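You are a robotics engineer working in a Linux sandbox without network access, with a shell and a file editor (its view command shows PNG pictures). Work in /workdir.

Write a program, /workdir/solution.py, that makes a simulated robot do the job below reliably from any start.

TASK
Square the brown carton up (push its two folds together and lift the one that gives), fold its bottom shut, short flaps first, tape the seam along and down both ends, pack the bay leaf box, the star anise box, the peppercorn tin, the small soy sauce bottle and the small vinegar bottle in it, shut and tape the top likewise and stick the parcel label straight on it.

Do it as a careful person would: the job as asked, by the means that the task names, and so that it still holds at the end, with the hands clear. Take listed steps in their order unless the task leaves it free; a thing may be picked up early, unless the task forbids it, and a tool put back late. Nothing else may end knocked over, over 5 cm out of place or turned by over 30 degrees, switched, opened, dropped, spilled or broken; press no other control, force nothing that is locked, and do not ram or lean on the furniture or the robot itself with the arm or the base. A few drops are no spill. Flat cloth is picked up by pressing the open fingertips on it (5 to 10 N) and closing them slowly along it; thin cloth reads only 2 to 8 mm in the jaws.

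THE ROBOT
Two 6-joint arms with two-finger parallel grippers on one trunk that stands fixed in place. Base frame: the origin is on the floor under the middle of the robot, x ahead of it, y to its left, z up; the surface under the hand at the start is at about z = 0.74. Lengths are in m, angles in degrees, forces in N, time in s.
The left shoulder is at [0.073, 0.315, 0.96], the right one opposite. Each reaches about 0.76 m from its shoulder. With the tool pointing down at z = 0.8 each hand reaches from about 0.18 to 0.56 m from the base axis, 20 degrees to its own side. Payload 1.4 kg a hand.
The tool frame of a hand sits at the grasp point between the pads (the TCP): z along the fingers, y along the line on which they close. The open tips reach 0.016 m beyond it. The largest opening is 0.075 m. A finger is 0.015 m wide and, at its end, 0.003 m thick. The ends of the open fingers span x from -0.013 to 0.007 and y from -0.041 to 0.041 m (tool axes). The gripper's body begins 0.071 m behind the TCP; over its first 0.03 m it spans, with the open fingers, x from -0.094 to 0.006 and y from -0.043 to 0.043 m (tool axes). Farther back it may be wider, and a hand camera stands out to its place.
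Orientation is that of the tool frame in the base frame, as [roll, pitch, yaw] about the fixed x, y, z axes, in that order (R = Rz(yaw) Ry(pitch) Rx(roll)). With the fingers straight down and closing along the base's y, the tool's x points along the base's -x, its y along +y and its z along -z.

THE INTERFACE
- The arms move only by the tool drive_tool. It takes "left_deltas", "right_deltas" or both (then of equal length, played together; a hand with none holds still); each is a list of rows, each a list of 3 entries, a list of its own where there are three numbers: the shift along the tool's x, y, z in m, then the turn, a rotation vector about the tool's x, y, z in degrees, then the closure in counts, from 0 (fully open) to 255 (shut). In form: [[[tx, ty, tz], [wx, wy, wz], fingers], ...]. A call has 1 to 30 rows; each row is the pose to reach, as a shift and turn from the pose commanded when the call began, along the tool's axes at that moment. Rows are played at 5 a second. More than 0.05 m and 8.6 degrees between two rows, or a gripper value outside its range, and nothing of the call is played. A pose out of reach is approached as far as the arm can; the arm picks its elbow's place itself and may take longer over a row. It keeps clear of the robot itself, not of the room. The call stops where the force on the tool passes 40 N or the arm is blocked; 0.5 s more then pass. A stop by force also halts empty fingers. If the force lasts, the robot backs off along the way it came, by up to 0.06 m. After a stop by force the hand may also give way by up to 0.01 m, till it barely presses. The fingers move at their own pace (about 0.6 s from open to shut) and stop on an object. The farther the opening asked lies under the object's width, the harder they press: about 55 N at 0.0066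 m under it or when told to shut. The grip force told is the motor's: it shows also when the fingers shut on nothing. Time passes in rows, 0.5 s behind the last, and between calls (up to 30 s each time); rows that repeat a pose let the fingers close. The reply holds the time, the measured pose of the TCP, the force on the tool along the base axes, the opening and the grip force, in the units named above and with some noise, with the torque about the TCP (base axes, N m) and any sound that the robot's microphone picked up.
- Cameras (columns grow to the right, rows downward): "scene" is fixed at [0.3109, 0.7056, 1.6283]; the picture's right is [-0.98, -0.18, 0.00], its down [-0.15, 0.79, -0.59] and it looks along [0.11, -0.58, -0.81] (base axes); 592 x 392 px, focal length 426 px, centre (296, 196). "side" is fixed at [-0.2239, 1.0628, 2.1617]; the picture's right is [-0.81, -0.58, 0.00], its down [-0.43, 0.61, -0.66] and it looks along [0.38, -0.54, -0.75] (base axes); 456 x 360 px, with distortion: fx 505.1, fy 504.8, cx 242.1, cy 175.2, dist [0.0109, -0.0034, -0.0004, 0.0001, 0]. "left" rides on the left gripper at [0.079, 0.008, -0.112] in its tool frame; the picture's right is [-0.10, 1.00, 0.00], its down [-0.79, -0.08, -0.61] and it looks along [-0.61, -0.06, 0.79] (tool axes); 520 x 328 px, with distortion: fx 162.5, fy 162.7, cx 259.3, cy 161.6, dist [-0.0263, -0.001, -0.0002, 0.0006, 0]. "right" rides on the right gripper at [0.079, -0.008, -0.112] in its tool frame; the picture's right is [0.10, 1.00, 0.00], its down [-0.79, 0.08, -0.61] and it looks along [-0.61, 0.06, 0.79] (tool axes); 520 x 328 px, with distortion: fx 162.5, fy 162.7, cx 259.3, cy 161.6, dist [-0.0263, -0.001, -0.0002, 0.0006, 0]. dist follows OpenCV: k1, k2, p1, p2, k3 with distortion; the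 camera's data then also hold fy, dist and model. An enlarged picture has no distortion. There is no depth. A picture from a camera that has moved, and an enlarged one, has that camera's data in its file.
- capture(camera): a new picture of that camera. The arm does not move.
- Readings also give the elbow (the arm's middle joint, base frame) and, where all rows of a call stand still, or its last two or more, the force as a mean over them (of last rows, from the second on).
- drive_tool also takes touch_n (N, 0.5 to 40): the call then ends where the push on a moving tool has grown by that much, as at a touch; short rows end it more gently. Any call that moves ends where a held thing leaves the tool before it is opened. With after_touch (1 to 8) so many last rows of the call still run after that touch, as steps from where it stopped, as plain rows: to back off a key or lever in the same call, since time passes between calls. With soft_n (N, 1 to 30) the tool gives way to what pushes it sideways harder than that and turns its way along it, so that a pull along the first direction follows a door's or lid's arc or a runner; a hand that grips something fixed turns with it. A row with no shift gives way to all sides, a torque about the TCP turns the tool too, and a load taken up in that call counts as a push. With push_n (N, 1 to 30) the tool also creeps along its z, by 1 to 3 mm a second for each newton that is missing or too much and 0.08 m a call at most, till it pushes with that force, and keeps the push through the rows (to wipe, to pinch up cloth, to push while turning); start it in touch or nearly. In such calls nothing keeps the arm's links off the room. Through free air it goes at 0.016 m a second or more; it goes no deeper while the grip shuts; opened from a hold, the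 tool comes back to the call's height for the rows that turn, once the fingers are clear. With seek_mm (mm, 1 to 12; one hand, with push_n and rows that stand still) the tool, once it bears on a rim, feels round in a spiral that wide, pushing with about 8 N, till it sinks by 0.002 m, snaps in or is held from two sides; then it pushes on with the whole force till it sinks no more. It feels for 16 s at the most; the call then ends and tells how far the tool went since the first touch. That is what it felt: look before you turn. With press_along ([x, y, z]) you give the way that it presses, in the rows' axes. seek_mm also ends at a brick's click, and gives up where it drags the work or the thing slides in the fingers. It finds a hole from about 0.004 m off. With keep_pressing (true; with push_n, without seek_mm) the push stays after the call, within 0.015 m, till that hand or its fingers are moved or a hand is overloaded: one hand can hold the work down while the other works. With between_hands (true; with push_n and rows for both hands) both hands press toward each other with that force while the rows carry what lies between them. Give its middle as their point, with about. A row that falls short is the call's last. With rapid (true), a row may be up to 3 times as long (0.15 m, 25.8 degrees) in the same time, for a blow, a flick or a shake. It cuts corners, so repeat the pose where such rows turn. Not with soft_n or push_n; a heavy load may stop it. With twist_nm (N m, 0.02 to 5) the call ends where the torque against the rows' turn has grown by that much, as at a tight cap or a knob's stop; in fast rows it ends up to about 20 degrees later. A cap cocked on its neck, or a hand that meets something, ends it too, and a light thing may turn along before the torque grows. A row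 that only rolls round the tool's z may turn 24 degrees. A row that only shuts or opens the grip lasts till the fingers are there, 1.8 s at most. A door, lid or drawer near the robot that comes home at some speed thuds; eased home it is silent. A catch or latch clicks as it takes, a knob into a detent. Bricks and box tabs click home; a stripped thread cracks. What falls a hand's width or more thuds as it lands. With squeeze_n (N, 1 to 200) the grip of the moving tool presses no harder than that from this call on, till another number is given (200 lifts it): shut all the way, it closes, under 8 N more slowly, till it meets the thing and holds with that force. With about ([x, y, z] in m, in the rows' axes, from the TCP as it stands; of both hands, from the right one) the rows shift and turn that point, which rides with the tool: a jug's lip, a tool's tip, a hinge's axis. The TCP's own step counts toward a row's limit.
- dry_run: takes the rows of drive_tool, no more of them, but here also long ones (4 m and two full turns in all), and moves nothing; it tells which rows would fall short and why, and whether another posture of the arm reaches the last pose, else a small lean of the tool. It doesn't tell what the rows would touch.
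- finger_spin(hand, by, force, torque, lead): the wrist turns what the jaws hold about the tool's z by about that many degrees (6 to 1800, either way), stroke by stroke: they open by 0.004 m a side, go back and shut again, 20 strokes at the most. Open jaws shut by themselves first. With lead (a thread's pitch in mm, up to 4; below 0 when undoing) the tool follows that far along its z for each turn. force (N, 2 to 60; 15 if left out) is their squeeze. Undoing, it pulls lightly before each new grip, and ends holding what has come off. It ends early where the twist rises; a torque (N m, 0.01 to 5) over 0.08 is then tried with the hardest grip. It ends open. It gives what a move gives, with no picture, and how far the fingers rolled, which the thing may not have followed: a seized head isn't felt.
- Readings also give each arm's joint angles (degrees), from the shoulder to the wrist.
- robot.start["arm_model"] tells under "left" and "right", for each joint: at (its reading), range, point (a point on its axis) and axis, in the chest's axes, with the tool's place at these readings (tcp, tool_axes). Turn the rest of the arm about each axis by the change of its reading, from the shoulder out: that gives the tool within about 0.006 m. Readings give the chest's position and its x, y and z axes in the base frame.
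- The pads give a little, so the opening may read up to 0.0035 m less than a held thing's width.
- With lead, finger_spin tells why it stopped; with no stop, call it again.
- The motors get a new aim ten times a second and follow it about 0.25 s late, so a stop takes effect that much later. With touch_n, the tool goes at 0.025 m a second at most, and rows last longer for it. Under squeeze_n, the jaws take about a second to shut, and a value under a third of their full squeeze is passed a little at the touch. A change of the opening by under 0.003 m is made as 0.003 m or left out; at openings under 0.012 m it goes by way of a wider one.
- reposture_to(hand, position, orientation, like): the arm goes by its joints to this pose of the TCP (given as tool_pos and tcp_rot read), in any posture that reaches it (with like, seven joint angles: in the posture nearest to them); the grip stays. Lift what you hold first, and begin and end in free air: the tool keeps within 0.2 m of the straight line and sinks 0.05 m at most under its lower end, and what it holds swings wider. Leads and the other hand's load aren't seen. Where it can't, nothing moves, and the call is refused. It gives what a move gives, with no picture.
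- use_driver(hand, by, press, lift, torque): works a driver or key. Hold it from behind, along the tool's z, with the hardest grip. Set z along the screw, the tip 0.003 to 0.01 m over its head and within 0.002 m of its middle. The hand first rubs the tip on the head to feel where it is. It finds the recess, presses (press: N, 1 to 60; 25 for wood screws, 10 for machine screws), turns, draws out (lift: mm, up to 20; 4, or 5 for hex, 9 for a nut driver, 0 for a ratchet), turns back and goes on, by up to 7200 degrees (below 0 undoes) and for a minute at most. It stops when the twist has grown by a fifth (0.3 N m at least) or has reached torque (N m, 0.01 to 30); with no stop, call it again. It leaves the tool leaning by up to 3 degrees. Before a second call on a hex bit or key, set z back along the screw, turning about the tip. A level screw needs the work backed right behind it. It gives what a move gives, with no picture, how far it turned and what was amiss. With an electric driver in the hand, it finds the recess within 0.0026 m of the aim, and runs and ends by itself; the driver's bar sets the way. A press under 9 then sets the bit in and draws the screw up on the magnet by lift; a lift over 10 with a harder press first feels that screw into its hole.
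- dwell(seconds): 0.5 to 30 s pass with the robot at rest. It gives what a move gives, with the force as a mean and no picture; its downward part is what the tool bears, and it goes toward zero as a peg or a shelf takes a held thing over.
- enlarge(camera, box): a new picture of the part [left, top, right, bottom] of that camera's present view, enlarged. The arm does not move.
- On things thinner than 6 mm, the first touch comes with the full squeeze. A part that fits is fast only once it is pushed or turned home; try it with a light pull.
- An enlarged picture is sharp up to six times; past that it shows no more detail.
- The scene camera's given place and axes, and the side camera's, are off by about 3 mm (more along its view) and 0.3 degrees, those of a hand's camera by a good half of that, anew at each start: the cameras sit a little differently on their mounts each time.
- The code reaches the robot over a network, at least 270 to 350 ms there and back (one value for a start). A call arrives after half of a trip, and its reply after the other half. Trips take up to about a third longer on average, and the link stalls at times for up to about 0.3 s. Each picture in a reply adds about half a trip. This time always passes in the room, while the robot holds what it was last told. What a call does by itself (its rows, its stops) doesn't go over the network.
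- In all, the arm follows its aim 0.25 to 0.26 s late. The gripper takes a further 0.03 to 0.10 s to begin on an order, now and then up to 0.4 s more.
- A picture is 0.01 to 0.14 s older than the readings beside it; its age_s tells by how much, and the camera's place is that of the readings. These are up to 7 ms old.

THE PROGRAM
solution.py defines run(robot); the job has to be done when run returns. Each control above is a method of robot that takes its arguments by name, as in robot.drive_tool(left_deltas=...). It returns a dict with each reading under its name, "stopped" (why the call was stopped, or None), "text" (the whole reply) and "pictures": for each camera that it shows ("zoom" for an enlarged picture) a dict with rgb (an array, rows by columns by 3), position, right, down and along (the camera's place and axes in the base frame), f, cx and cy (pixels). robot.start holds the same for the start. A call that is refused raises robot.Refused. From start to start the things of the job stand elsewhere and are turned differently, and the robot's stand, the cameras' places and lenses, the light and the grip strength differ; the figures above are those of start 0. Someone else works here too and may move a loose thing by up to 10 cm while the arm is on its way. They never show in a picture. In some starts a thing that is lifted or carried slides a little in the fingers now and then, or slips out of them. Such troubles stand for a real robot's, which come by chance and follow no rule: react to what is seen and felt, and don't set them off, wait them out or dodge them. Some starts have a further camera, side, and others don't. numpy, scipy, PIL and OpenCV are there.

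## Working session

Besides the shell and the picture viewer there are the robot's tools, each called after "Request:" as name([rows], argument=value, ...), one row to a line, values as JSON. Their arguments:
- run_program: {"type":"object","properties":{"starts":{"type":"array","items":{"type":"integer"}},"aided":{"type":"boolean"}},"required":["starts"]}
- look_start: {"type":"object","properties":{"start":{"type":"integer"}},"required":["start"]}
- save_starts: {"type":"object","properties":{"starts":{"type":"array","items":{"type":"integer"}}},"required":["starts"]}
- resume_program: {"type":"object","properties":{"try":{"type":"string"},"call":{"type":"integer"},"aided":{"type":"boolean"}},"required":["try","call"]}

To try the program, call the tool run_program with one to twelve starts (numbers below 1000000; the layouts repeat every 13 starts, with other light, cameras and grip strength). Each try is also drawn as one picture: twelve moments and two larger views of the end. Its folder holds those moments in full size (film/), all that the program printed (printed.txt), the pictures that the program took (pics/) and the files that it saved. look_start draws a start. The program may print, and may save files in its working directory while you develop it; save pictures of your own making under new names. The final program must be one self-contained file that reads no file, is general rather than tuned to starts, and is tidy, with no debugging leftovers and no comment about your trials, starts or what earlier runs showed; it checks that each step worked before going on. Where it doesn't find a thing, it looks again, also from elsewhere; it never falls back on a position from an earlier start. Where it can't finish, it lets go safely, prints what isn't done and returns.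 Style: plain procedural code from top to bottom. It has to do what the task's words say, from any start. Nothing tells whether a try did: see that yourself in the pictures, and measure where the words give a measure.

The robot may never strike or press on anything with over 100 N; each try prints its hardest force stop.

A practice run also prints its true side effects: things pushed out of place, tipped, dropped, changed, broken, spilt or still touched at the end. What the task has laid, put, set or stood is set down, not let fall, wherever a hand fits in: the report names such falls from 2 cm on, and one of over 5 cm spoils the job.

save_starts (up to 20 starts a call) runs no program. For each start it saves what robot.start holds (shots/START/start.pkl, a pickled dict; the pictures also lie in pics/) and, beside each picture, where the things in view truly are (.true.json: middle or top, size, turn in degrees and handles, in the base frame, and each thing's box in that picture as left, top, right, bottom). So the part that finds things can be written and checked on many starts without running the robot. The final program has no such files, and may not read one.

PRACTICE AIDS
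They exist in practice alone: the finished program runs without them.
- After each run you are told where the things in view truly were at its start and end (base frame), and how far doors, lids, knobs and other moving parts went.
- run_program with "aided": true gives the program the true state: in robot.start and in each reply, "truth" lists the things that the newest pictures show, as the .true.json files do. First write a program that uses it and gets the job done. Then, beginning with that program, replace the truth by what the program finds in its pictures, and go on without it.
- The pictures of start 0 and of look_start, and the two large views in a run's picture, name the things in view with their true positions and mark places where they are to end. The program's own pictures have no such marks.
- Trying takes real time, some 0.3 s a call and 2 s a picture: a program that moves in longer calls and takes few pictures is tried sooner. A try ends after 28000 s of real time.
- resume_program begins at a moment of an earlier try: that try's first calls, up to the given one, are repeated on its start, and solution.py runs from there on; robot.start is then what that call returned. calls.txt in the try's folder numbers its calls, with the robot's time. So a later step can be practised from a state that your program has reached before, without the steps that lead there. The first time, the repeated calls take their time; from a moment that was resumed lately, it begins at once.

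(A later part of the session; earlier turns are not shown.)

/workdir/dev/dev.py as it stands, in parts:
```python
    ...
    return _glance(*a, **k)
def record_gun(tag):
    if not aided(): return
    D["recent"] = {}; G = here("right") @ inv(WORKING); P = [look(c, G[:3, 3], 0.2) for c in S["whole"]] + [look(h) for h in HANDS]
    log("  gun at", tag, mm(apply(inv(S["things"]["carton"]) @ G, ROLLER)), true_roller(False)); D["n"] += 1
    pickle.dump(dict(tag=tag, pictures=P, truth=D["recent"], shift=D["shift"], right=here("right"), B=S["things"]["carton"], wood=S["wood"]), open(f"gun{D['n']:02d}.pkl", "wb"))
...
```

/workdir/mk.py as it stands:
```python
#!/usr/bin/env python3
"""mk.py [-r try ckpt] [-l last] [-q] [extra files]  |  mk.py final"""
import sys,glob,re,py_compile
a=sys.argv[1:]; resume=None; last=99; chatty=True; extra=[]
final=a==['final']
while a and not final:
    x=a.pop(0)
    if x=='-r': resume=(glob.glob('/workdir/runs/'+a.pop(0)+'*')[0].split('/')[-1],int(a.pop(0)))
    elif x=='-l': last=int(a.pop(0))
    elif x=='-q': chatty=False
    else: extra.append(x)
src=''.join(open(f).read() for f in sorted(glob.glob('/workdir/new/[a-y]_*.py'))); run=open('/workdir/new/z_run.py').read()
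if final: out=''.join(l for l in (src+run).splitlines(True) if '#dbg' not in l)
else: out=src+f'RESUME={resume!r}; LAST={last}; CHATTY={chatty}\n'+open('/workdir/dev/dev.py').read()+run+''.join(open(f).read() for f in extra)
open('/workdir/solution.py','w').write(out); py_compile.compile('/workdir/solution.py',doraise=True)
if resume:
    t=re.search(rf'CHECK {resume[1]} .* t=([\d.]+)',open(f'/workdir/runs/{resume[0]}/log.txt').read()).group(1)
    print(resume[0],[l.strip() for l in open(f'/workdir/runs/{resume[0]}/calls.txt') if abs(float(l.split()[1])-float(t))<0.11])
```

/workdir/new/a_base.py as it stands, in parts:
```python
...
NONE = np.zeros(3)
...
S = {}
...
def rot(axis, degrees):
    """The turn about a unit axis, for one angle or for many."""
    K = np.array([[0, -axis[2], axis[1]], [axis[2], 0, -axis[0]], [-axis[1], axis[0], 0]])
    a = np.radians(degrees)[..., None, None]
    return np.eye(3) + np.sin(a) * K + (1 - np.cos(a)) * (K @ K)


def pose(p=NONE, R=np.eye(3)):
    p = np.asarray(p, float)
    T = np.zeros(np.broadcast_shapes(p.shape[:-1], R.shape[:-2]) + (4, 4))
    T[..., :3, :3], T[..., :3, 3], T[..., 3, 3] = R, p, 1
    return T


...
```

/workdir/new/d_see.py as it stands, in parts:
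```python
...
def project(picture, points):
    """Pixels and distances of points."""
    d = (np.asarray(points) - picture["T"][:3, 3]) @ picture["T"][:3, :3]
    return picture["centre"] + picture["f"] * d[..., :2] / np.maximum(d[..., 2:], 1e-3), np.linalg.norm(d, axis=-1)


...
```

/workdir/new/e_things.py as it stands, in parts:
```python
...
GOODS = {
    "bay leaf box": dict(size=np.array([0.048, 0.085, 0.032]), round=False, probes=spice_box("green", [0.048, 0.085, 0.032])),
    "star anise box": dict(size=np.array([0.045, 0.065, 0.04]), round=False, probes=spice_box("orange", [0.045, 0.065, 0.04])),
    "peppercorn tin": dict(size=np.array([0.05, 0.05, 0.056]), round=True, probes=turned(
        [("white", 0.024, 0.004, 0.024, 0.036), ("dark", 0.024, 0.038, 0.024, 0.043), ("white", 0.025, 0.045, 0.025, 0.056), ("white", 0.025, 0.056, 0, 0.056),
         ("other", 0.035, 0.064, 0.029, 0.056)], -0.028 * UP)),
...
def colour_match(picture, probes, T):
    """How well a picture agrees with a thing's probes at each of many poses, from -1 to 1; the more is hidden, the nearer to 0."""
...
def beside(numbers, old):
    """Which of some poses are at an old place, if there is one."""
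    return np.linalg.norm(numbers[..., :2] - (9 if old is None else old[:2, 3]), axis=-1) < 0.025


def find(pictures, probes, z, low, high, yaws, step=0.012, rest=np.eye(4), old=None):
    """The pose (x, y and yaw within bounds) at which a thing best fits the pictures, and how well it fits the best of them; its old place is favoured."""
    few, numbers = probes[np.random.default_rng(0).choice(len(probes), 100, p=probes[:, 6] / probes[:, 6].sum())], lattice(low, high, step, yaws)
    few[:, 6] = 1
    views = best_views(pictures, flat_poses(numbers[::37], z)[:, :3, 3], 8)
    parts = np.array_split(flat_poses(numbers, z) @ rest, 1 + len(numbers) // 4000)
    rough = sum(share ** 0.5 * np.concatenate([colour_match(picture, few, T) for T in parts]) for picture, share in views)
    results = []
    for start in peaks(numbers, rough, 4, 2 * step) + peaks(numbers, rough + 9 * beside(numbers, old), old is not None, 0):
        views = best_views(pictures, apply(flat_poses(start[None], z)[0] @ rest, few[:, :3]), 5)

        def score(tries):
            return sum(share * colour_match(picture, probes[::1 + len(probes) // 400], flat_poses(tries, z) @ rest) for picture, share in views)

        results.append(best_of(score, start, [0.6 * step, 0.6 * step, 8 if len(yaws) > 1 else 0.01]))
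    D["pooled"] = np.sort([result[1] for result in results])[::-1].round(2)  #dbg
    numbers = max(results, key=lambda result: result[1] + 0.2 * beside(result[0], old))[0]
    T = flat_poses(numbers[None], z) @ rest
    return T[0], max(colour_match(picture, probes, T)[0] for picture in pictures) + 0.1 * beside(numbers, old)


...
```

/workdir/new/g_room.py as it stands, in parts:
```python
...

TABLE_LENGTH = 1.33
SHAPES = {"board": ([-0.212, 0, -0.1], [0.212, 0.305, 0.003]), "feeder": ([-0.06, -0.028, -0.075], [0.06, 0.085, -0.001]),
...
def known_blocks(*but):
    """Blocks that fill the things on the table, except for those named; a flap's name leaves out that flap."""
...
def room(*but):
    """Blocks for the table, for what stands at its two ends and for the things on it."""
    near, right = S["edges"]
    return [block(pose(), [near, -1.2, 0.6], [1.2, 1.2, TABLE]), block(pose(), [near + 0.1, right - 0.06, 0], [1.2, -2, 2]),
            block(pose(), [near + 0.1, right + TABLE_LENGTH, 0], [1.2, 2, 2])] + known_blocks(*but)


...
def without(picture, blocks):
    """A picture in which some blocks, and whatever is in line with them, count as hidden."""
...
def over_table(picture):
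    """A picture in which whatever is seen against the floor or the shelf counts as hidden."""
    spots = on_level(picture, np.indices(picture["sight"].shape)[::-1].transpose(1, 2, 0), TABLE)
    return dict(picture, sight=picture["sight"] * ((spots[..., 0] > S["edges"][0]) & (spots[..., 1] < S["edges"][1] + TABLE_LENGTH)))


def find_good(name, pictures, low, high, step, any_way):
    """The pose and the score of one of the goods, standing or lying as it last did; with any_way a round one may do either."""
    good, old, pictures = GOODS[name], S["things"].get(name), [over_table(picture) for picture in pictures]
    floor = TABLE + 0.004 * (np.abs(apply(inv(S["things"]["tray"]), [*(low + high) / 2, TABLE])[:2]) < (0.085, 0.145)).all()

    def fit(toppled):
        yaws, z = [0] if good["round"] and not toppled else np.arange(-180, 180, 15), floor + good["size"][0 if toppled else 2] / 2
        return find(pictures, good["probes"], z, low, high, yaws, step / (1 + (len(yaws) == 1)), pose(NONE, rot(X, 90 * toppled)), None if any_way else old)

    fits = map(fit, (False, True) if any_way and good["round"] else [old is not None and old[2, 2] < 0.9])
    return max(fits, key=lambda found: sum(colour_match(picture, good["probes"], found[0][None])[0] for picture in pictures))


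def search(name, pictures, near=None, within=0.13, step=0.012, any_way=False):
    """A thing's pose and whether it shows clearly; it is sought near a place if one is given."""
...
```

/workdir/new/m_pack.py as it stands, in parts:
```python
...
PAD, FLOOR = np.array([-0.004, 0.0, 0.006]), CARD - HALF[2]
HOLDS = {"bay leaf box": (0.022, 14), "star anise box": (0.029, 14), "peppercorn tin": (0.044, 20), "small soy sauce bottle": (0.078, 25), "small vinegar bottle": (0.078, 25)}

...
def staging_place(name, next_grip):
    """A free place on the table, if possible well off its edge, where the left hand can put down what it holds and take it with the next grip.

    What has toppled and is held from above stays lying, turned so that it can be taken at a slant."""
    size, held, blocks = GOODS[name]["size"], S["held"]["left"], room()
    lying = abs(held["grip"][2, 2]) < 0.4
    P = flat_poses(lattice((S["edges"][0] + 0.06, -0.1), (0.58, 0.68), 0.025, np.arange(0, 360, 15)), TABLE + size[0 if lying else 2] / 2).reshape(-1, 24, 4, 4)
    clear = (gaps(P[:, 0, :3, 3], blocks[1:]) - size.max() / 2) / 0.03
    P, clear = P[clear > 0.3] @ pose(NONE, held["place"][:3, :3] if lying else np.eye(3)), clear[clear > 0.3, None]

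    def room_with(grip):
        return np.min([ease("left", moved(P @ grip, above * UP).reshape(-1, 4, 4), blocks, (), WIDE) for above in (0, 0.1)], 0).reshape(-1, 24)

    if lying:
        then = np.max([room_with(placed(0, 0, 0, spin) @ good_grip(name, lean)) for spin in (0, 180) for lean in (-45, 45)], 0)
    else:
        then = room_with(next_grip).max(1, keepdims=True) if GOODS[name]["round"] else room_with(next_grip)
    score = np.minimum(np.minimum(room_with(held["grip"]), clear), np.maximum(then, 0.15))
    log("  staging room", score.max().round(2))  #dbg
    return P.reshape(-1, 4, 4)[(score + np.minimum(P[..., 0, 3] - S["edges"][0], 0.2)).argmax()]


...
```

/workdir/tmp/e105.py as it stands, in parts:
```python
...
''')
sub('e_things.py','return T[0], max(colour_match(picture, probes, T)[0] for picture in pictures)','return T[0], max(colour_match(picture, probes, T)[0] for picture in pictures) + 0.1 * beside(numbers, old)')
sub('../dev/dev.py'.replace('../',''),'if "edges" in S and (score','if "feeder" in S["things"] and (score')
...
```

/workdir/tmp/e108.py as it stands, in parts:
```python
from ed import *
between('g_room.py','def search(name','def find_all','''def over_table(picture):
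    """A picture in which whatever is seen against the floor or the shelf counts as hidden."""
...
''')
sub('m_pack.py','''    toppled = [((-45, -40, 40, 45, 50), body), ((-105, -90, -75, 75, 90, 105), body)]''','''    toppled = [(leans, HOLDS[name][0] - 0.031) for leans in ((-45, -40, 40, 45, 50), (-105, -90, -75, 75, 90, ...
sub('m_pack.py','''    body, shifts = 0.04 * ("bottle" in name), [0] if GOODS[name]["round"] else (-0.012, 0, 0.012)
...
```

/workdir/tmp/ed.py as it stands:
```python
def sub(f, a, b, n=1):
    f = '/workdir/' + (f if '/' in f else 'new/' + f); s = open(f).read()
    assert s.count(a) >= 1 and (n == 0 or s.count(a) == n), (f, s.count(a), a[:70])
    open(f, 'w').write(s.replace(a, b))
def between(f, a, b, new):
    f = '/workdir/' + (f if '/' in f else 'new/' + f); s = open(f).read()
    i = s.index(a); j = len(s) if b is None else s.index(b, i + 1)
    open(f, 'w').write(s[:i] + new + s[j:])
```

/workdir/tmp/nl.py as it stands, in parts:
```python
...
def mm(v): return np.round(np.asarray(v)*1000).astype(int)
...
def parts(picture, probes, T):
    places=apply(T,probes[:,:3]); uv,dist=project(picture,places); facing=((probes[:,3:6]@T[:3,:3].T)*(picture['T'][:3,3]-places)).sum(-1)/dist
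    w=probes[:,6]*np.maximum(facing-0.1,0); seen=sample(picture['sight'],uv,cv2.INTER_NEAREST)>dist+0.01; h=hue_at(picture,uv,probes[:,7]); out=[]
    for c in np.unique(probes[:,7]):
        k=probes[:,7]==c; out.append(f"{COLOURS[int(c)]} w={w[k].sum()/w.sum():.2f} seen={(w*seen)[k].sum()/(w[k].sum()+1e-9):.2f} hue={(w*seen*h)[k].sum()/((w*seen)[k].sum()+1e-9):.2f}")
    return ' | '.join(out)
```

```bash
cd /workdir; for n in 4 2 47 63; do echo "== $n"; sed -n '/=====/,$p' runs/106_start$n/log.txt | grep -vE "^down|staging room" | sed 's/small //; s/peppercorn //; s/ bottle//; s/ tool \[.*//' | cut -c1-110 | tr '\n' '|' | sed 's/=====/\n==/g'; echo; done; cut -c1-250 tmp/t11_new.txt
```

```text
== 4

== tin|take tin score 1.0|seen tin [0.499 0.422 0.772] 0 0.51 miss [-6 4] -63 [0.4 0.23 0.21 0.21 0.21]|took 0.0485 [1 2 -1]|put [2 0 1] 0.0485|laid [314 325 765] [0.259 -0.966 0. ]|seen tin [0.323 0.327 0.765] 22 0.72 miss [-5 5] 5 [0.52 0.46 0.3 0.29]|take tin score 0.78|seen tin [0.319 0.326 0.765] 14 0.81 miss [-9 4] -3 [0.68 0.68 0.51 0.3 0.3 ]|took 0.0482 [1 0 -1]|put [-2 0 -2] 0.0482|staging [424 225] [0. 0. 1.]|take tin score 1.0|seen tin [0.42 0.228 0.768] 0 0.38 miss [-5 2] -41 [0.31 0.3 0.29 0.27 0.14]|seen tin [0.42 0.228 0.768] 0 0.38 miss [-5 2] -41 [0.31 0.3 0.3 0.27 0.24]|seen tin [0.625 0.26 0.768] 0 0.25 miss [200 34] -41 [0.24 0.24 0.23 0.23 0.15]|FAILED the tin is not to be seen ['Traceback (most recent call last):', ' elif take_good(name, grip[None], [0]|last: ['left_joint angles: [-12.7, -9.4, 0.0, 128.0, 26.7, 90.1, 63.9]', 'right_joint angles: [-9.9, -24.2, 0.|
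== vinegar|take vinegar score 1.0|seen vinegar [0.595 0.373 0.784] 0 0.62 miss [-4 1] -63 [0.53 0.53 0.53 0.51 0.41]|took 0.042 [0 0 -3]|put [-1 0 2] 0.042|laid [339 525 762] [0.5 -0.866 0. ]|seen vinegar [0.343 0.526 0.762] 27 0.64 miss [-3 7] -3 [0.52 0.38 0.38 0.38]|take vinegar score 0.82|seen vinegar [0.338 0.526 0.762] 29 0.89 miss [-8 7] -1 [0.8 0.79 0.79 0.67 0.4 ]|took 0.0422 [1 1 0]|put [-2 -1 -2] 0.0422|staging [374 425] [0. 0. 1.]|take vinegar score 0.85|seen vinegar [0.371 0.426 0.78 ] 0 0.79 miss [-5 3] -62 [0.7 0.7 0.14 0. 0. ]|took 0.0257 [-1 -1 -2]|put [-3 0 -2] 0.0257|OK 378.0|
== soy sauce|take soy sauce score 0.9|seen soy sauce [0.69 0.324 0.784] 0 0.76 miss [-2 0] -63 [0.65 0.65 0.64 0.64 0.64]|took 0.0418 [2 0 -1]|put [0 -1 -1] 0.0418|laid [314 525 762] [-0.707 0.707 0. ]|seen soy sauce [0.257 0.608 0.762] -141 0.45 miss [-60 86] -6 [0.42 0.42 0.41 0.41]|take soy sauce score 0.76|seen soy sauce [0.257 0.63 0.762] 179 0.56 miss [-60 108] -46 [0.46 0.46 0.46 0.46 0.45]|take soy sauce score 0.76|seen soy sauce [0.312 0.522 0.762] -138 0.7 miss [-5 0] -3 [0.72 0.71 0.46 0.46 0.44]|take soy sauce score 0.75|seen soy sauce [0.31 0.525 0.762] -136 0.79 miss [-7 3] -1 [0.71 0.71 0.4 0.39 0.34]|took 0.0418 [0 0 -2]|put [-3 0 -1] 0.0418|staging [324 250] [0. 0. 1.]|take soy sauce score 0.87|seen soy sauce [0.319 0.255 0.78 ] 0 0.76 miss [-6 3] -4 [0.57 0.57 0.57 0. 0. ]|took 0.0253 [-1 1 0]|put [-1 0 0] 0.0253|OK 529.1|
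== 2

== tin|take tin score 1.0|seen tin [0.495 0.361 0.772] 0 0.44 miss [-7 0] -133 [0.38 0.24 0.23 0.22 0.21]|take tin score 0.99|seen tin [0.496 0.361 0.772] 0 0.49 miss [-6 0] -133 [0.34 0.21 0.18 0.18 0.15]|took 0.0484 [0 -1 -2]|put [0 0 2] 0.0484|laid [437 525 765] [-0.866 0.5 0. ]|seen tin [0.445 0.532 0.765] -134 0.53 miss [3 6] -15 [0.48 0.29 0.27 0.24]|take tin score 0.88|seen tin [0.478 0.494 0.765] -131 0.58 miss [36 -32] -12 [0.62 0.62 0.61 0.61 0.35]|take tin score 1.0|seen tin [0.471 0.496 0.765] -139 0.61 miss [29 -30] -20 [0.5 0.39 0.34 0.31 0.31]|took 0.0461 [0 -1 -2]|put [-2 0 -6] 0.046|staging [447 500] [0. 0. 1.]|take tin score 1.0|seen tin [0.44 0.504 0.768] 0 0.73 miss [-7 1] -103 [0.61 0.6 0.6 0.37 0.3 ]|took 0.0488 [0 1 -1]|put [1 1 0] 0.0488|OK 332.4|
== vinegar|take vinegar score 1.0|seen vinegar [0.543 0.429 0.784] 0 0.79 miss [-5 -4] -132 [0.68 0.67 0.67 0.66 0.02]|took 0.042 [0 -2 -2]|put [-1 0 2] 0.0418|laid [412 525 762] [-0.866 0.5 0. ]|seen vinegar [0.414 0.529 0.762] -122 0.57 miss [-4 3] 177 [0.5 0.4 0.36 0.35]|take vinegar score 1.0|seen vinegar [0.415 0.524 0.762] -122 0.89 miss [-3 -2] 177 [0.8 0.8 0.8 0.73 0.41]|took 0.0422 [-1 -1 0]|put [0 0 -1] 0.0421|staging [422 475] [0. 0. 1.]|take vinegar score 0.82|seen vinegar [0.421 0.477 0.78 ] 0 0.84 miss [-6 0] -139 [0.7 0.7 0.7 0.69 0.29]|took 0.0281 [-1 1 -3]|put [-2 0 0] 0.0254|OK 463.5|
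== soy sauce|take soy sauce score 1.0|seen soy sauce [0.623 0.505 0.784] 0 0.82 miss [-2 2] -132 [0.71 0.71 0.7 0.7 0.69]|took 0.042 [-2 -1 -5]|put [2 2 2] 0.042|laid [412 475 762] [-0.259 0.966 0. ]|seen soy sauce [0.413 0.486 0.762] -173 0.53 miss [-7 1] -6 [0.36 0.36 0.35 0.34]|take soy sauce score 0.7|seen soy sauce [0.412 0.485 0.762] -166 0.79 miss [-8 0] 1 [0.69 0.69 0.19 0.13 0.12]|took 0.0422 [1 1 1]|put [1 1 5] 0.0422|staging [422 475] [0. 0. 1.]|take soy sauce score 0.81|seen soy sauce [0.417 0.474 0.78 ] 0 0.75 miss [-7 0] -92 [0.62 0.61 0.61 0.6 0. ]|took 0.0269 [-1 0 -3]|put [-1 -2 -3] 0.0266|OK 586.7|
== 47

== tin|take tin score 1.0|seen tin [0.504 0.656 0.772] 0 0.71 miss [-5 4] -18 [0.59 0.59 0.59 0.59 0.53]|took 0.0485 [-2 -1 -4]|put [1 0 3] 0.0485|laid [314 450 765] [-0.707 0.707 0. ]|seen tin [0.312 0.455 0.765] -130 0.64 miss [-4 3] 10 [0.6 0.6 0.3 0.3]|take tin score 0.9|seen tin [0.31 0.454 0.765] -136 0.78 miss [-6 2] 4 [0.65 0.65 0.6 0.54 0.52]|took 0.0485 [0 1 -1]|put [-1 0 1] 0.0485|staging [374 400] [0. 0. 1.]|take tin score 1.0|seen tin [0.371 0.402 0.768] 0 0.6 miss [-6 2] 31 [0.4 0.33 0.32 0.32 0.3 ]|took 0.0488 [-2 -2 -1]|put [-2 0 -1] 0.0488|OK 295.5|
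== soy sauce|take soy sauce score 1.0|seen soy sauce [0.567 0.456 0.784] 0 0.68 miss [-8 4] -18 [0.54 0.54 0.54 0.54 0.37]|took 0.0418 [-2 -1 -4]|put [1 -2 6] 0.0418|laid [339 475 762] [-0.259 0.966 0. ]|seen soy sauce [0.341 0.478 0.762] -166 0.56 miss [-6 1] -2 [0.49 0.49 0.19 0.15]|take soy sauce score 0.72|seen soy sauce [0.339 0.479 0.762] -164 0.84 miss [-8 2] -0 [0.68 0.68 0.65 0.63 0.38]|took 0.0418 [-1 0 -1]|put [0 -2 0] 0.0418|staging [349 475] [0. 0. 1.]|take soy sauce score 0.86|seen soy sauce [0.345 0.476 0.78 ] 0 0.72 miss [-6 4] 12 [0.54 0.54 0.54 0. -0.19]|took 0.0255 [0 0 -2]|put [0 -1 -2] 0.0255|OK 414.6|
== vinegar|take vinegar score 0.92|seen vinegar [0.538 0.557 0.784] 0 0.71 miss [-5 4] -18 [0.58 0.58 0.58 0.58 0.57]|took 0.0418 [-3 -2 -5]|put [4 -2 7] 0.0418|laid [514 350 762] [-0.5 -0.866 0. ]|seen vinegar [0.508 0.341 0.762] -28 0.6 miss [-8 2] -3 [0.53 0.45 0.21 0.2 ]|take vinegar score 0.92|seen vinegar [0.51 0.341 0.762] -27 0.81 miss [-6 2] -2 [0.63 0.63 0.63 0.63 0.4 ]|took 0.0418 [1 0 -1]|put [-1 -3 0] 0.0418|staging [324 575] [0. 0. 1.]|take vinegar score 0.81|seen vinegar [0.324 0.573 0.78 ] 0 0.82 miss [-6 3] 26 [0.69 0.69 0.69 0.13 0.12]|took 0.0004 [-1 0 -3]|seen vinegar [0.306 0.514 0.78 ] 0 0.45 miss [-9 -1] 23 [0.35 0.34 0.12 0.11 -0.43]|take vinegar score 0.86|seen vinegar [0.307 0.52 0.78 ] 0 0.7 miss [-8 5] 23 [0.55 0.54 0.54 0.53 0.12]|took 0.0255 [0 0 0]|put [-2 -1 0] 0.0255|OK 556.2|
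== 63

== tin|take tin score 0.99|seen tin [0.561 0.44 0.772] 0 0.59 miss [-7 11] 93 [0.47 0.47 0.46 0.46 0.44]|took 0.048 [-1 1 -4]|put [-2 -1 -3] 0.048|laid [393 325 765] [-0.5 -0.866 0. ]|seen tin [0.388 0.323 0.765] -29 0.76 miss [-5 8] -172 [0.68 0.68 0.63 0.57]|take tin score 1.0|seen tin [0.269 0.399 0.765] 54 0.46 miss [-124 84] -89 [0.42 0.39 0.25 0.23 0.21]|take tin score 0.72|seen tin [0.241 0.419 0.765] 89 0.29 miss [-152 104] -54 [0.28 0.28 0.28 0.24 0.22]|seen tin [0.242 0.505 0.765] 84 0.29 miss [-151 190] -59 [0.28 0.28 0.28 0.27 0.23]|seen tin [0.388 0.322 0.765] -29 0.8 miss [-5 7] -172 [0.73 0.73 0.69 0.41 0.13]|take tin score 1.0|seen tin [0.269 0.398 0.765] 59 0.47 miss [-124 83] -84 [0.41 0.39 0.25 0.24 0.17]|take tin score 0.51|seen tin [0.241 0.418 0.765] 89 0.3 miss [-152 103] -54 [0.29 0.28 0.28 0.27 0.24]|seen tin [0.243 0.508 0.765] 88 0.29 miss [-150 193] -55 [0.29 0.28 0.28 0.28 0.27]|seen tin [0.388 0.322 0.765] -29 0.79 miss [-5 7] -172 [0.73 0.73 0.4 0.23 0.19]|take tin score 1.0|seen tin [0.269 0.398 0.765] 59 0.48 miss [-124 83] -84 [0.42 0.4 0.38 0.24 0.17]|take tin score 0.55|seen tin [0.241 0.419 0.765] 88 0.29 miss [-152 104] -55 [0.28 0.28 0.28 0.26 0.25]|seen tin [0.242 0.478 0.765] 84 0.29 miss [-151 163] -59 [0.28 0.28 0.28 0.26 0.24]|seen tin [0.388 0.322 0.765] -29 0.79 miss [-5 7] -172 [0.73 0.4 0.4 0.27 0.15]|
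== soy sauce|take soy sauce score 0.95|seen soy sauce [0.353 0.442 0.784] 0 0.79 miss [-5 3] 93 [0.66 0.66 0.66 0.66 0.65]|took 0.042 [-1 0 -1]|put [1 0 4] 0.042|laid [493 325 762] [-0.5 -0.866 0. ]|seen soy sauce [0.495 0.329 0.762] -31 0.65 miss [-5 8] 180 [0.52 0.52 0.07 0.07]|take soy sauce score 0.9|seen soy sauce [0.496 0.33 0.762] -30 0.88 miss [-4 9] -179 [0.63 0.61 0.61 0.29 0.28]|took 0.042 [-1 1 1]|put [-1 1 2] 0.042|staging [378 650] [0. 0. 1.]|take soy sauce score 0.72|seen soy sauce [0.376 0.65 0.78 ] 0 0.76 miss [-12 5] 94 [0.62 0.6 0.58 0.58 0.05]|took 0.0288 [1 2 0]|seen soy sauce [0.376 0.651 0.78 ] 0 0.8 miss [-12 6] 94 [0.6 0.59 0.59 0.09 0.08]|took 0.0267 [-1 -1 -2]|put [-1 1 -2] 0.0255|OK 445.6|
== vinegar|take vinegar score 1.0|seen vinegar [0.46 0.437 0.784] 0 0.72 miss [-3 4] 93 [0.59 0.59 0.59 0.59 0.02]|took 0.0423 [-1 0 -2]|put [2 -1 6] 0.0423|laid [443 300 762] [-0.259 -0.966 0. ]|seen vinegar [0.444 0.296 0.762] -15 0.62 miss [-5 4] -179 [0.51 0.47 0.38 0.11]|take vinegar score 0.55|seen vinegar [0.441 0.298 0.762] -12 0.79 miss [-8 6] -176 [0.65 0.65 0.65 0.41 0.41]|took 0.0435 [3 -1 -1]|put [3 1 7] 0.0435|staging [328 650] [0. 0. 1.]|take vinegar score 0.77|seen vinegar [0.325 0.648 0.78 ] 0 0.79 miss [-13 5] 103 [0.55 0.55 0.15 0.15 0.11]|took 0.0273 [0 0 0]|put [1 0 3] 0.0255|OK 572.4|
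102_start41 cart 0.92 3/0 [0.61 0.46] | boar 0.57  [0.51 0.5 ] | gun 0.84 3/0 [0.75 0.58] | labe 0.87 5/0 [0.67 0.67] | tray 0.75  [0.65 0.33] | bay  0.79 5/2 [0.66 0.66] | star 0.53 3/1 [0.51 0.47] | soy  0.73 7/0 [0.54 0.54] | vine 0.70 5/0 [0.49 0
102_start42 cart 1.35 0/0 [0.67 0.33] | boar 0.64  [0.55 0.54] | gun 0.67 3/0 [0.6  0.56] | labe 0.87 3/0 [0.77 0.75] | tray 0.68  [0.55 0.25] | bay  0.66 4/1 [0.6  0.59] | star 0.60 3/0 [0.55 0.55] | soy  0.65 3/0 [0.47 0.47] | vine 0.62 2/0 [0.48 0
102_start43 cart 1.46 2/0 [0.66 0.25] | boar 0.57  [0.52 0.52] | gun 0.77 5/0 [0.62 0.53] | labe 0.89 0/0 [0.56 0.55] | tray 0.81  [0.6  0.24] | bay  0.86 2/0 [0.74 0.7 ] | star 0.63 2/0 [0.6  0.54] | soy  0.72 3/0 [0.57 0.57] | vine 0.75 2/0 [0.58 0
102_start44 cart 1.18 1/0 [0.59 0.3 ] | boar 0.60  [0.53 0.53] | gun 0.79 4/2 [0.63 0.59] | labe 0.88 6/0 [0.73 0.7 ] | tray 0.72  [0.6 0.6] | bay  0.74 3/0 [0.57 0.57] | star 0.62 6/3 [0.53 0.52] | soy  0.80 4/0 [0.71 0.69] | vine 0.59 4/0 [0.38 0. 
102_start45 cart 1.32 2/0 [0.62 0.28] | boar 0.57  [0.54 0.48] | gun 0.76 3/2 [0.66 0.66] | labe 0.88 4/1 [0.8  0.79] | tray 0.79  [0.69 0.67] | bay  0.78 3/1 [0.71 0.71] | star 0.61 1/0 [0.55 0.55] | soy  0.78 3/0 [0.6 0.6] | vine 0.60 3/0 [0.5  0.4
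102_start46 cart 1.62 3/0 [0.67 0.19] | boar 0.61  [0.55 0.54] | gun 0.77 5/0 [0.67 0.61] | labe 0.84 4/1 [0.65 0.55] | tray 0.92  [0.59 0.57] | bay  0.85 1/0 [0.79 0.79] | star 0.56 2/1 [0.53 0.52] | soy  0.76 1/0 [0.73 0.73] | vine 0.76 3/0 [0.65 0
102_start47 cart 1.58 3/0 [0.66 0.2 ] | boar 0.60  [0.55 0.54] | gun 0.68 1/2 [0.54 0.5 ] | labe 0.86 4/1 [0.71 0.68] | tray 0.69  [0.6 0.3] | bay  0.58 3/0 [0.52 0.52] | star 0.54 6/8 [0.48 0.48] | soy  0.61 4/0 [0.56 0.56] | vine 0.56 7/0 [0.42 0.4
102_start48 cart 1.42 3/0 [0.63 0.24] | boar 0.60  [0.48 0.46] | gun 0.78 3/0 [0.64 0.54] | labe 0.88 2/1 [0.78 0.77] | tray 0.74  [0.61 0.61] | bay  0.83 3/1 [0.65 0.65] | star 0.65 4/0 [0.61 0.6 ] | soy  0.75 2/0 [0.58 0.58] | vine 0.73 2/0 [0.57 0
```

```bash
cd /workdir; sed -n 40,80p tmp/nl.py; cat > tmp/t13.py <<'EOF'
exec(open('/workdir/tmp/nl.py').read())
def recs(run):
    for f in sorted(glob.glob(f'/workdir/runs/{run}/rec*.pkl')): yield f,pickle.load(open(f,'rb'))
for run in sys.argv[1:]:
    for f,r in recs(run):
        t=r['truth'].get(r['tag']) or r['all'].get(r['tag'])
        print(f[-22:],r['tag'],[p['camera'] for p in r['pictures']],t and t['centre'],np.round(r['S']['things'].get(r['tag'],pose())[:3,3],3),r['S']['edges'])
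EOF
python3 tmp/t13.py 106_start4 106_start63 104_start73 | cut -c1-200
```

```text
        g=np.linalg.norm(P-b[:3],axis=1)-R-b[3]; out.append((g.min(),f'ball{i}',g.argmin()))
    return f"q={q[0].round()} room={r[0]:.0f} "+' '.join(f"{n}:{g*1000:.0f}@{('link%d'%(k-len(own))) if k>=len(own) else mm(own[k,:3])}" for g,n,k in sorted(out)[:3])
def offpics(run, ns):
    """pictures of a run rebuilt from pics/ (call resume first); hands without a picture in the set count as absent"""
    d=glob.glob(f'/workdir/runs/{run}*')[0]; raws=[]; reads={}
    for n in ns:
        for f in glob.glob(f'{d}/pics/{n:03d}_*.png'):
            c=rawpic(f); cam=f.split('_')[-1][:-4]
            if cam=='zoom': cam=min(S['whole'],key=lambda k:np.linalg.norm(S['whole'][k]['given'][:3,3]-c['position']))
            if cam in HANDS:
                s=SIDE[cam]; M=pose([0.079,0.008*s,-0.112],Rot.from_matrix(np.column_stack([[-0.10*s,1,0],[-0.79,-0.08*s,-0.61],[-0.61,-0.06*s,0.79]])).as_matrix())
                reads[cam]=pose(c['position'],Rot.from_matrix(np.column_stack([c['right'],c['down'],c['along']])).as_matrix())@inv(M)
            raws.append((cam,c,n))
    balls=[np.zeros((0,4))]
    for hand,R in reads.items():
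        T=truly(hand,R); q,_,links=postures(ARM[hand],T[None]); points=forward(ARM[hand],q[0])[1]
        balls+=[carried(T,hand_balls(0.06)),np.column_stack([links[0],LINK_RADII]),beads(points[0],points[1],0.06),beads(points[1],points[2],0.045)]
    return [dict(develop(cam,c,reads.get(cam),np.vstack(balls)),n=n) for cam,c,n in raws]
def search_seen(*a): pass
def true_miss(*a): return ''
def parts(picture, probes, T):
    places=apply(T,probes[:,:3]); uv,dist=project(picture,places); facing=((probes[:,3:6]@T[:3,:3].T)*(picture['T'][:3,3]-places)).sum(-1)/dist
    w=probes[:,6]*np.maximum(facing-0.1,0); seen=sample(picture['sight'],uv,cv2.INTER_NEAREST)>dist+0.01; h=hue_at(picture,uv,probes[:,7]); out=[]
    for c in np.unique(probes[:,7]):
        k=probes[:,7]==c; out.append(f"{COLOURS[int(c)]} w={w[k].sum()/w.sum():.2f} seen={(w*seen)[k].sum()/(w[k].sum()+1e-9):.2f} hue={(w*seen*h)[k].sum()/((w*seen)[k].sum()+1e-9):.2f}")
    return ' | '.join(out)
s/106_start4/rec01.pkl survey ['scene', 'left', 'right', 'left', 'right', 'left', 'right', 'left', 'right', 'left', 'right', 'left', 'right', 'left', 'right', 'left', 'right', 'scene', 'scene', 'scene
s/106_start4/rec02.pkl peppercorn tin ['scene', 'left'] [0.425, 0.226, 0.768] [0.424 0.225 0.768] (np.float64(0.21400000000000002), np.float64(-0.694))
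s/106_start4/rec03.pkl peppercorn tin ['scene', 'left', 'scene', 'left'] [0.425, 0.226, 0.768] [0.424 0.225 0.768] (np.float64(0.21400000000000002), np.float64(-0.694))
s/106_start4/rec04.pkl peppercorn tin ['scene', 'left'] [0.425, 0.226, 0.768] [0.424 0.225 0.768] (np.float64(0.21400000000000002), np.float64(-0.694))
s/106_start4/rec05.pkl small vinegar bottle ['scene', 'left'] [0.346, 0.519, 0.762] [0.343 0.526 0.762] (np.float64(0.21400000000000002), np.float64(-0.694))
s/106_start4/rec06.pkl small soy sauce bottle ['scene', 'left', 'left'] [0.317, 0.522, 0.762] [0.344 0.495 0.78 ] (np.float64(0.21400000000000002), np.float64(-0.694))
s/106_start4/rec07.pkl small soy sauce bottle ['scene', 'left'] [0.317, 0.522, 0.762] [0.257 0.608 0.762] (np.float64(0.21400000000000002), np.float64(-0.694))
/106_start63/rec01.pkl survey ['scene', 'left', 'right', 'left', 'right', 'left', 'right', 'left', 'right', 'left', 'right', 'left', 'right', 'left', 'right', 'left', 'right', 'scene', 'scene', 'scene
/106_start63/rec02.pkl peppercorn tin ['scene', 'left'] [0.393, 0.315, 0.765] [0.388 0.323 0.765] (np.float64(0.268), np.float64(-0.5780000000000001))
/106_start63/rec03.pkl peppercorn tin ['scene', 'left'] [0.393, 0.315, 0.765] [0.269 0.399 0.765] (np.float64(0.268), np.float64(-0.5780000000000001))
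/106_start63/rec04.pkl peppercorn tin ['scene', 'left', 'scene', 'left'] [0.393, 0.315, 0.765] [0.269 0.399 0.765] (np.float64(0.268), np.float64(-0.5780000000000001))
/106_start63/rec05.pkl peppercorn tin ['scene', 'left'] [0.393, 0.315, 0.765] [0.388 0.322 0.765] (np.float64(0.268), np.float64(-0.5780000000000001))
/106_start63/rec06.pkl peppercorn tin ['scene', 'left'] [0.393, 0.315, 0.765] [0.269 0.398 0.765] (np.float64(0.268), np.float64(-0.5780000000000001))
/106_start63/rec07.pkl peppercorn tin ['scene', 'left', 'scene', 'left'] [0.393, 0.315, 0.765] [0.269 0.398 0.765] (np.float64(0.268), np.float64(-0.5780000000000001))
/106_start63/rec08.pkl peppercorn tin ['scene', 'left'] [0.393, 0.315, 0.765] [0.388 0.322 0.765] (np.float64(0.268), np.float64(-0.5780000000000001))
/106_start63/rec09.pkl peppercorn tin ['scene', 'left'] [0.393, 0.315, 0.765] [0.269 0.398 0.765] (np.float64(0.268), np.float64(-0.5780000000000001))
/106_start63/rec10.pkl peppercorn tin ['scene', 'left', 'scene', 'left'] [0.393, 0.315, 0.765] [0.269 0.398 0.765] (np.float64(0.268), np.float64(-0.5780000000000001))
/106_start63/rec11.pkl small soy sauce bottle ['scene', 'left'] [0.388, 0.645, 0.781] [0.376 0.65  0.78 ] (np.float64(0.268), np.float64(-0.5780000000000001))
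/106_start63/rec12.pkl small vinegar bottle ['scene', 'left'] [0.338, 0.643, 0.781] [0.328 0.65  0.78 ] (np.float64(0.268), np.float64(-0.5780000000000001))
/104_start73/rec01.pkl survey ['scene', 'left', 'right', 'left', 'right', 'left', 'right', 'left', 'right', 'left', 'right', 'left', 'right', 'left', 'right', 'left', 'right', 'scene', 'scene', 'scene
/104_start73/rec02.pkl gun ['scene', 'right'] None [ 0.428 -0.069  0.769] (np.float64(0.21400000000000002), np.float64(-0.528))
/104_start73/rec03.pkl gun ['scene', 'right', 'scene', 'right'] None [ 0.428 -0.069  0.769] (np.float64(0.21400000000000002), np.float64(-0.528))
/104_start73/rec04.pkl stand_on_flaps ['scene', 'left', 'right'] None [0. 0. 0.] (np.float64(0.21400000000000002), np.float64(-0.528))
/104_start73/rec05.pkl pinch ['scene', 'left', 'right'] None [0. 0. 0.] (np.float64(0.21400000000000002), np.float64(-0.528))
/104_start73/rec06.pkl gun ['scene', 'right'] None [ 0.554 -0.358  0.769] (np.float64(0.21400000000000002), np.float64(-0.528))
/104_start73/rec07.pkl peppercorn tin ['scene', 'left'] [0.509, 0.652, 0.772] [0.502 0.649 0.772] (np.float64(0.21400000000000002), np.float64(-0.528))
/104_start73/rec08.pkl peppercorn tin ['scene', 'left', 'scene', 'left'] [0.509, 0.652, 0.772] [0.502 0.649 0.772] (np.float64(0.21400000000000002), np.float64(-0.528))
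/104_start73/rec09.pkl peppercorn tin ['scene', 'left'] [0.509, 0.652, 0.772] [0.502 0.649 0.772] (np.float64(0.21400000000000002), np.float64(-0.528))
/104_start73/rec10.pkl peppercorn tin ['scene', 'left'] [0.509, 0.652, 0.772] [0.378 0.784 0.772] (np.float64(0.21400000000000002), np.float64(-0.528))
/104_start73/rec11.pkl small soy sauce bottle ['scene', 'left'] [0.575, 0.452, 0.784] [0.567 0.451 0.784] (np.float64(0.21400000000000002), np.float64(-0.528))
/104_start73/rec12.pkl small vinegar bottle ['scene', 'left'] [0.543, 0.553, 0.784] [0.536 0.551 0.784] (np.float64(0.21400000000000002), np.float64(-0.528))
/104_start73/rec13.pkl small vinegar bottle ['scene', 'left', 'scene', 'left'] [0.543, 0.553, 0.784] [0.536 0.551 0.784] (np.float64(0.21400000000000002), np.float64(-0.528))
```

```bash
cd /workdir; cat > tmp/t14.py <<'EOF'
exec(open('/workdir/tmp/nl.py').read())
ims=[]
for a in sys.argv[1:]:
    run,n=a.split(':'); r=pickle.load(open(f'/workdir/runs/{run}/rec{n}.pkl','rb')); S.update(r['S']); name=r['tag']; g=GOODS[name]
    t=r['all'][name]; P=[without(p,known_blocks(name,'tray')) for p in r['pictures']]
    lying=t['centre'][2]<0.766
    c=np.array(t['centre'])+[-0.005,0.004,0]
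    T,sc=find([over_table(p) for p in P],g['probes'],c[2],c[:2]-0.012,c[:2]+0.012,np.arange(-180,180,15) if lying else [0],0.006,pose(NONE,rot(X,90*lying)))
    print(a,name,round(sc,2),D['pooled'])
    for p in P[-2:]:
        p=over_table(p); print('   ',p['camera'],round(float(colour_match(p,g['probes'],T[None])[0]),2),parts(p,g['probes'],T))
        im=p['rgb'].copy(); im[p['sight']<0.5]//=2
        uv=project(p,c)[0].astype(int); cv2.circle(im,tuple(uv),30,(0,255,255),1); ims.append(cv2.resize(im,(520,330)))
cv2.imwrite('/workdir/tmp/mont.jpg',np.vstack([np.hstack(ims[i:i+2]) for i in range(0,len(ims),2)])[...,::-1])
EOF
python3 tmp/t14.py 106_start4:02 106_start63:02 106_start4:07 104_start73:07
```

```text
106_start4:02 peppercorn tin 0.33 [0.31 0.31 0.31 0.24]
    scene 0.17 white w=0.69 seen=0.27 hue=0.58 | dark w=0.02 seen=0.43 hue=-0.96 | other w=0.29 seen=0.09 hue=0.92
    left 0.33 white w=0.68 seen=0.63 hue=0.58 | dark w=0.04 seen=1.00 hue=0.74 | other w=0.28 seen=0.02 hue=1.00
106_start63:02 peppercorn tin 0.3 [0.18 0.18 0.15 0.07]
    scene 0.3 white w=0.81 seen=0.92 hue=0.33 | dark w=0.09 seen=0.86 hue=0.64 | other w=0.10 seen=0.82 hue=0.58
    left 0.15 white w=0.65 seen=0.98 hue=-0.28 | dark w=0.03 seen=1.00 hue=0.91 | other w=0.32 seen=1.00 hue=1.00
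106_start4:07 small soy sauce bottle 0.65 [0.66 0.66 0.65 0.62]
    scene 0.0 white w=0.36 seen=0.00 hue=0.00 | green w=0.44 seen=0.00 hue=0.00 | dark w=0.20 seen=0.00 hue=0.00
    left 0.65 white w=0.30 seen=1.00 hue=0.76 | green w=0.49 seen=1.00 hue=0.90 | dark w=0.21 seen=1.00 hue=0.31
104_start73:07 peppercorn tin 0.42 [0.39 0.38 0.37 0.37]
    scene 0.06 white w=0.65 seen=0.09 hue=-0.46 | dark w=0.01 seen=0.62 hue=0.81 | other w=0.35 seen=0.19 hue=1.00
    left 0.42 white w=0.68 seen=1.00 hue=0.24 | dark w=0.04 seen=1.00 hue=0.62 | other w=0.28 seen=1.00 hue=1.00
```

View /workdir/tmp/mont.jpg

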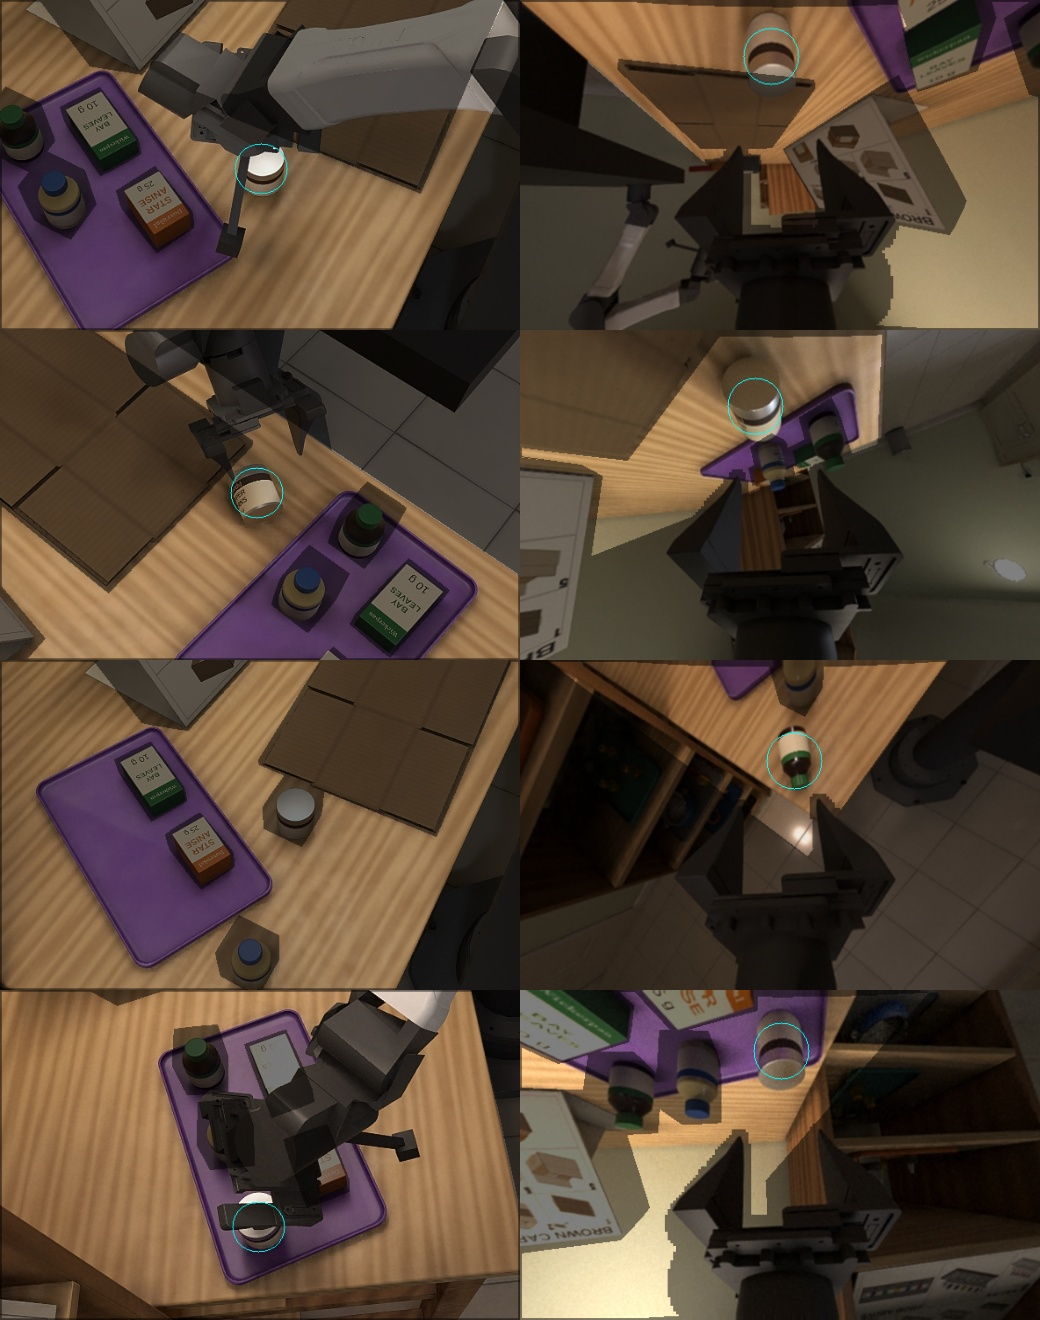

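```bash
cd /workdir/tmp; cat > e109.py <<'EOF'
from ed import *
sub('e_things.py','result[1] + 0.2 * beside(result[0], old)','result[1] + 0.3 * beside(result[0], old)')
sub('e_things.py','+ 0.1 * beside(numbers, old)','+ 0.25 * beside(numbers, old)')
sub('g_room.py','TABLE_LENGTH = 1.33','TABLE_LENGTH = 1.3')
sub('g_room.py','right + TABLE_LENGTH, 0]','right + TABLE_LENGTH + 0.03, 0]')
sub('g_room.py','(spots[..., 0] > S["edges"][0]) & (spots[..., 1] < S["edges"][1] + TABLE_LENGTH)','(spots[..., 0] > S["edges"][0] + 0.01) & (spots[..., 1] < S["edges"][1] + TABLE_LENGTH - 0.01)')
sub('g_room.py','''(0.085, 0.145)).all()

''','''(0.085, 0.145)).all()
    low, high = np.maximum(low, (S["edges"][0] + 0.025, -1)), np.minimum(high, (1, S["edges"][1] + TABLE_LENGTH - 0.025))

''')
sub('m_pack.py','(0.58, 0.68), 0.025','(0.58, S["edges"][1] + TABLE_LENGTH - 0.07), 0.025')
EOF
python3 e109.py; cat > t15.py <<'EOF'
exec(open('/workdir/tmp/nl.py').read())
log=lambda *a:None
for f in sorted(glob.glob('/workdir/runs/10[346]*/rec*.pkl')):
    r=pickle.load(open(f,'rb')); name=r['tag']
    if name not in GOODS or name not in r['all']: continue
    S.update(r['S']); t=np.array(r['all'][name]['centre']); old=S['things'][name]; off=np.linalg.norm(old[:2,3]-t[:2])
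    if off>0.12: continue
    T,clear=search(name,r['pictures'],old[:3,3],0.13,0.012,any_way=off>0.03 and old[2,2]>0.9 and t[2]<0.766)
    print(f[14:-4],name[-12:],'old',mm(off),'miss',mm(T[:2,3]-t[:2]),clear,D.get('pooled',''), 'BAD' if np.linalg.norm(T[:2,3]-t[:2])>0.02 and clear else '')
EOF
OMP_NUM_THREADS=1 python3 t15.py
```

```text
103_start54/rec15 ar anise box old 7 miss [-6  0] True  
103_start55/rec06 ppercorn tin old 2 miss [1 3] True  
103_start55/rec07 sauce bottle old 1 miss [4 5] True  
103_start55/rec09 sauce bottle old 7 miss [5 6] True  
103_start57/rec16 ppercorn tin old 12 miss [-13  -1] True  
103_start57/rec18 negar bottle old 10 miss [-11  -1] True  
103_start57/rec20 ar anise box old 12 miss [-11  -2] True  
103_start57/rec21 ar anise box old 64 miss [-12  -2] True  
103_start57/rec22 ar anise box old 13 miss [-11  -4] True  
103_start57/rec24 sauce bottle old 10 miss [-11   1] True  
103_start57/rec26 bay leaf box old 12 miss [-11   0] True  
103_start60/rec21 ppercorn tin old 3 miss [-2  1] True  
103_start60/rec23 sauce bottle old 3 miss [-3  0] True  
103_start60/rec24 sauce bottle old 4 miss [-4  0] True  
103_start60/rec26 bay leaf box old 3 miss [-4  2] True  
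103_start60/rec28 ar anise box old 8 miss [-4  3] True  
103_start60/rec30 negar bottle old 4 miss [-1  0] True  
103_start60/rec31 negar bottle old 2 miss [-4  1] True  
103_start62/rec09 ppercorn tin old 3 miss [-1  3] True  
103_start63/rec06 ar anise box old 7 miss [-3  7] True  
103_start63/rec07 ar anise box old 7 miss [-3  7] True  
104_start66/rec04 negar bottle old 7 miss [-6 -2] True  
104_start68/rec02 ppercorn tin old 51 miss [4 6] True  
104_start68/rec03 ppercorn tin old 8 miss [4 7] True  
104_start68/rec04 ppercorn tin old 8 miss [4 7] True  
104_start69/rec02 negar bottle old 12 miss [-5  0] True  
104_start73/rec07 ppercorn tin old 7 miss [-4  2] True  
104_start73/rec08 ppercorn tin old 7 miss [-4  2] True  
104_start73/rec09 ppercorn tin old 7 miss [-3  1] True  
104_start73/rec11 sauce bottle old 8 miss [-6  0] True  
104_start73/rec12 negar bottle old 7 miss [-3  1] True  
104_start73/rec13 negar bottle old 7 miss [-3  1] True  
106_start2/rec02 ppercorn tin old 39 miss [-7  0] True  
106_start2/rec03 ppercorn tin old 7 miss [-6  0] True  
106_start2/rec04 ppercorn tin old 40 miss [3 6] True  
106_start2/rec05 ppercorn tin old 7 miss [ 36 -32] True  BAD
106_start2/rec06 ppercorn tin old 48 miss [ 57 -49] False  
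106_start4/rec02 ppercorn tin old 1 miss [-5  2] True  
106_start4/rec03 ppercorn tin old 1 miss [-6  2] True  
106_start4/rec04 ppercorn tin old 1 miss [79 98] False  
106_start4/rec05 negar bottle old 7 miss [-10   6] True  
106_start4/rec06 sauce bottle old 38 miss [-6  6] True  
106_start4/rec07 sauce bottle old 105 miss [-4  3] True  
106_start47/rec02 negar bottle old 59 miss [-9 -1] True  
106_start63/rec02 ppercorn tin old 10 miss [10 20] True  BAD
106_start63/rec05 ppercorn tin old 9 miss [ 8 20] True  BAD
106_start63/rec08 ppercorn tin old 9 miss [ 9 16] True  
106_start63/rec11 sauce bottle old 13 miss [-12   6] True  
106_start63/rec12 negar bottle old 12 miss [-13   5] True  
```

```bash
cd /workdir; python3 - <<'EOF'
import re
s=open('dev/dev.py').read()
i=s.index('def record_gun'); j=s.index('def search_seen')
open('dev/dev.py','w').write(s[:i]+s[j:])
EOF
grep -n record_gun new/*.py; OMP_NUM_THREADS=1 python3 tmp/fake.py 7:13 4 6 | cut -c1-200; ./mk.py -q
```

```text
== layout 4 
 7 t=235 n=136 cpu=4 staging room 0.85 | staging [382 425] | staging room 0.84 | staging [407 475]
     ! take_good 0.07 left 3/4 q=[ 0. 54. 80.  8. 73. -21.] room=50 block5:1@[ 3 38 14] block6:10@[-47 44 -29] block2:62@[ -9 -38 14]
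== layout 6 
 7 t=247 n=138 cpu=4 staging room 1.0 | staging [432 475] | staging room 0.84 | staging [382 425]
     ! take_good 0.07 left 0/2 q=[ 1. 53. 83.  8. 108. 23.] room=53 block5:1@[ 3 26 14] block6:21@[-57 34 -40] block10:90@link13
```

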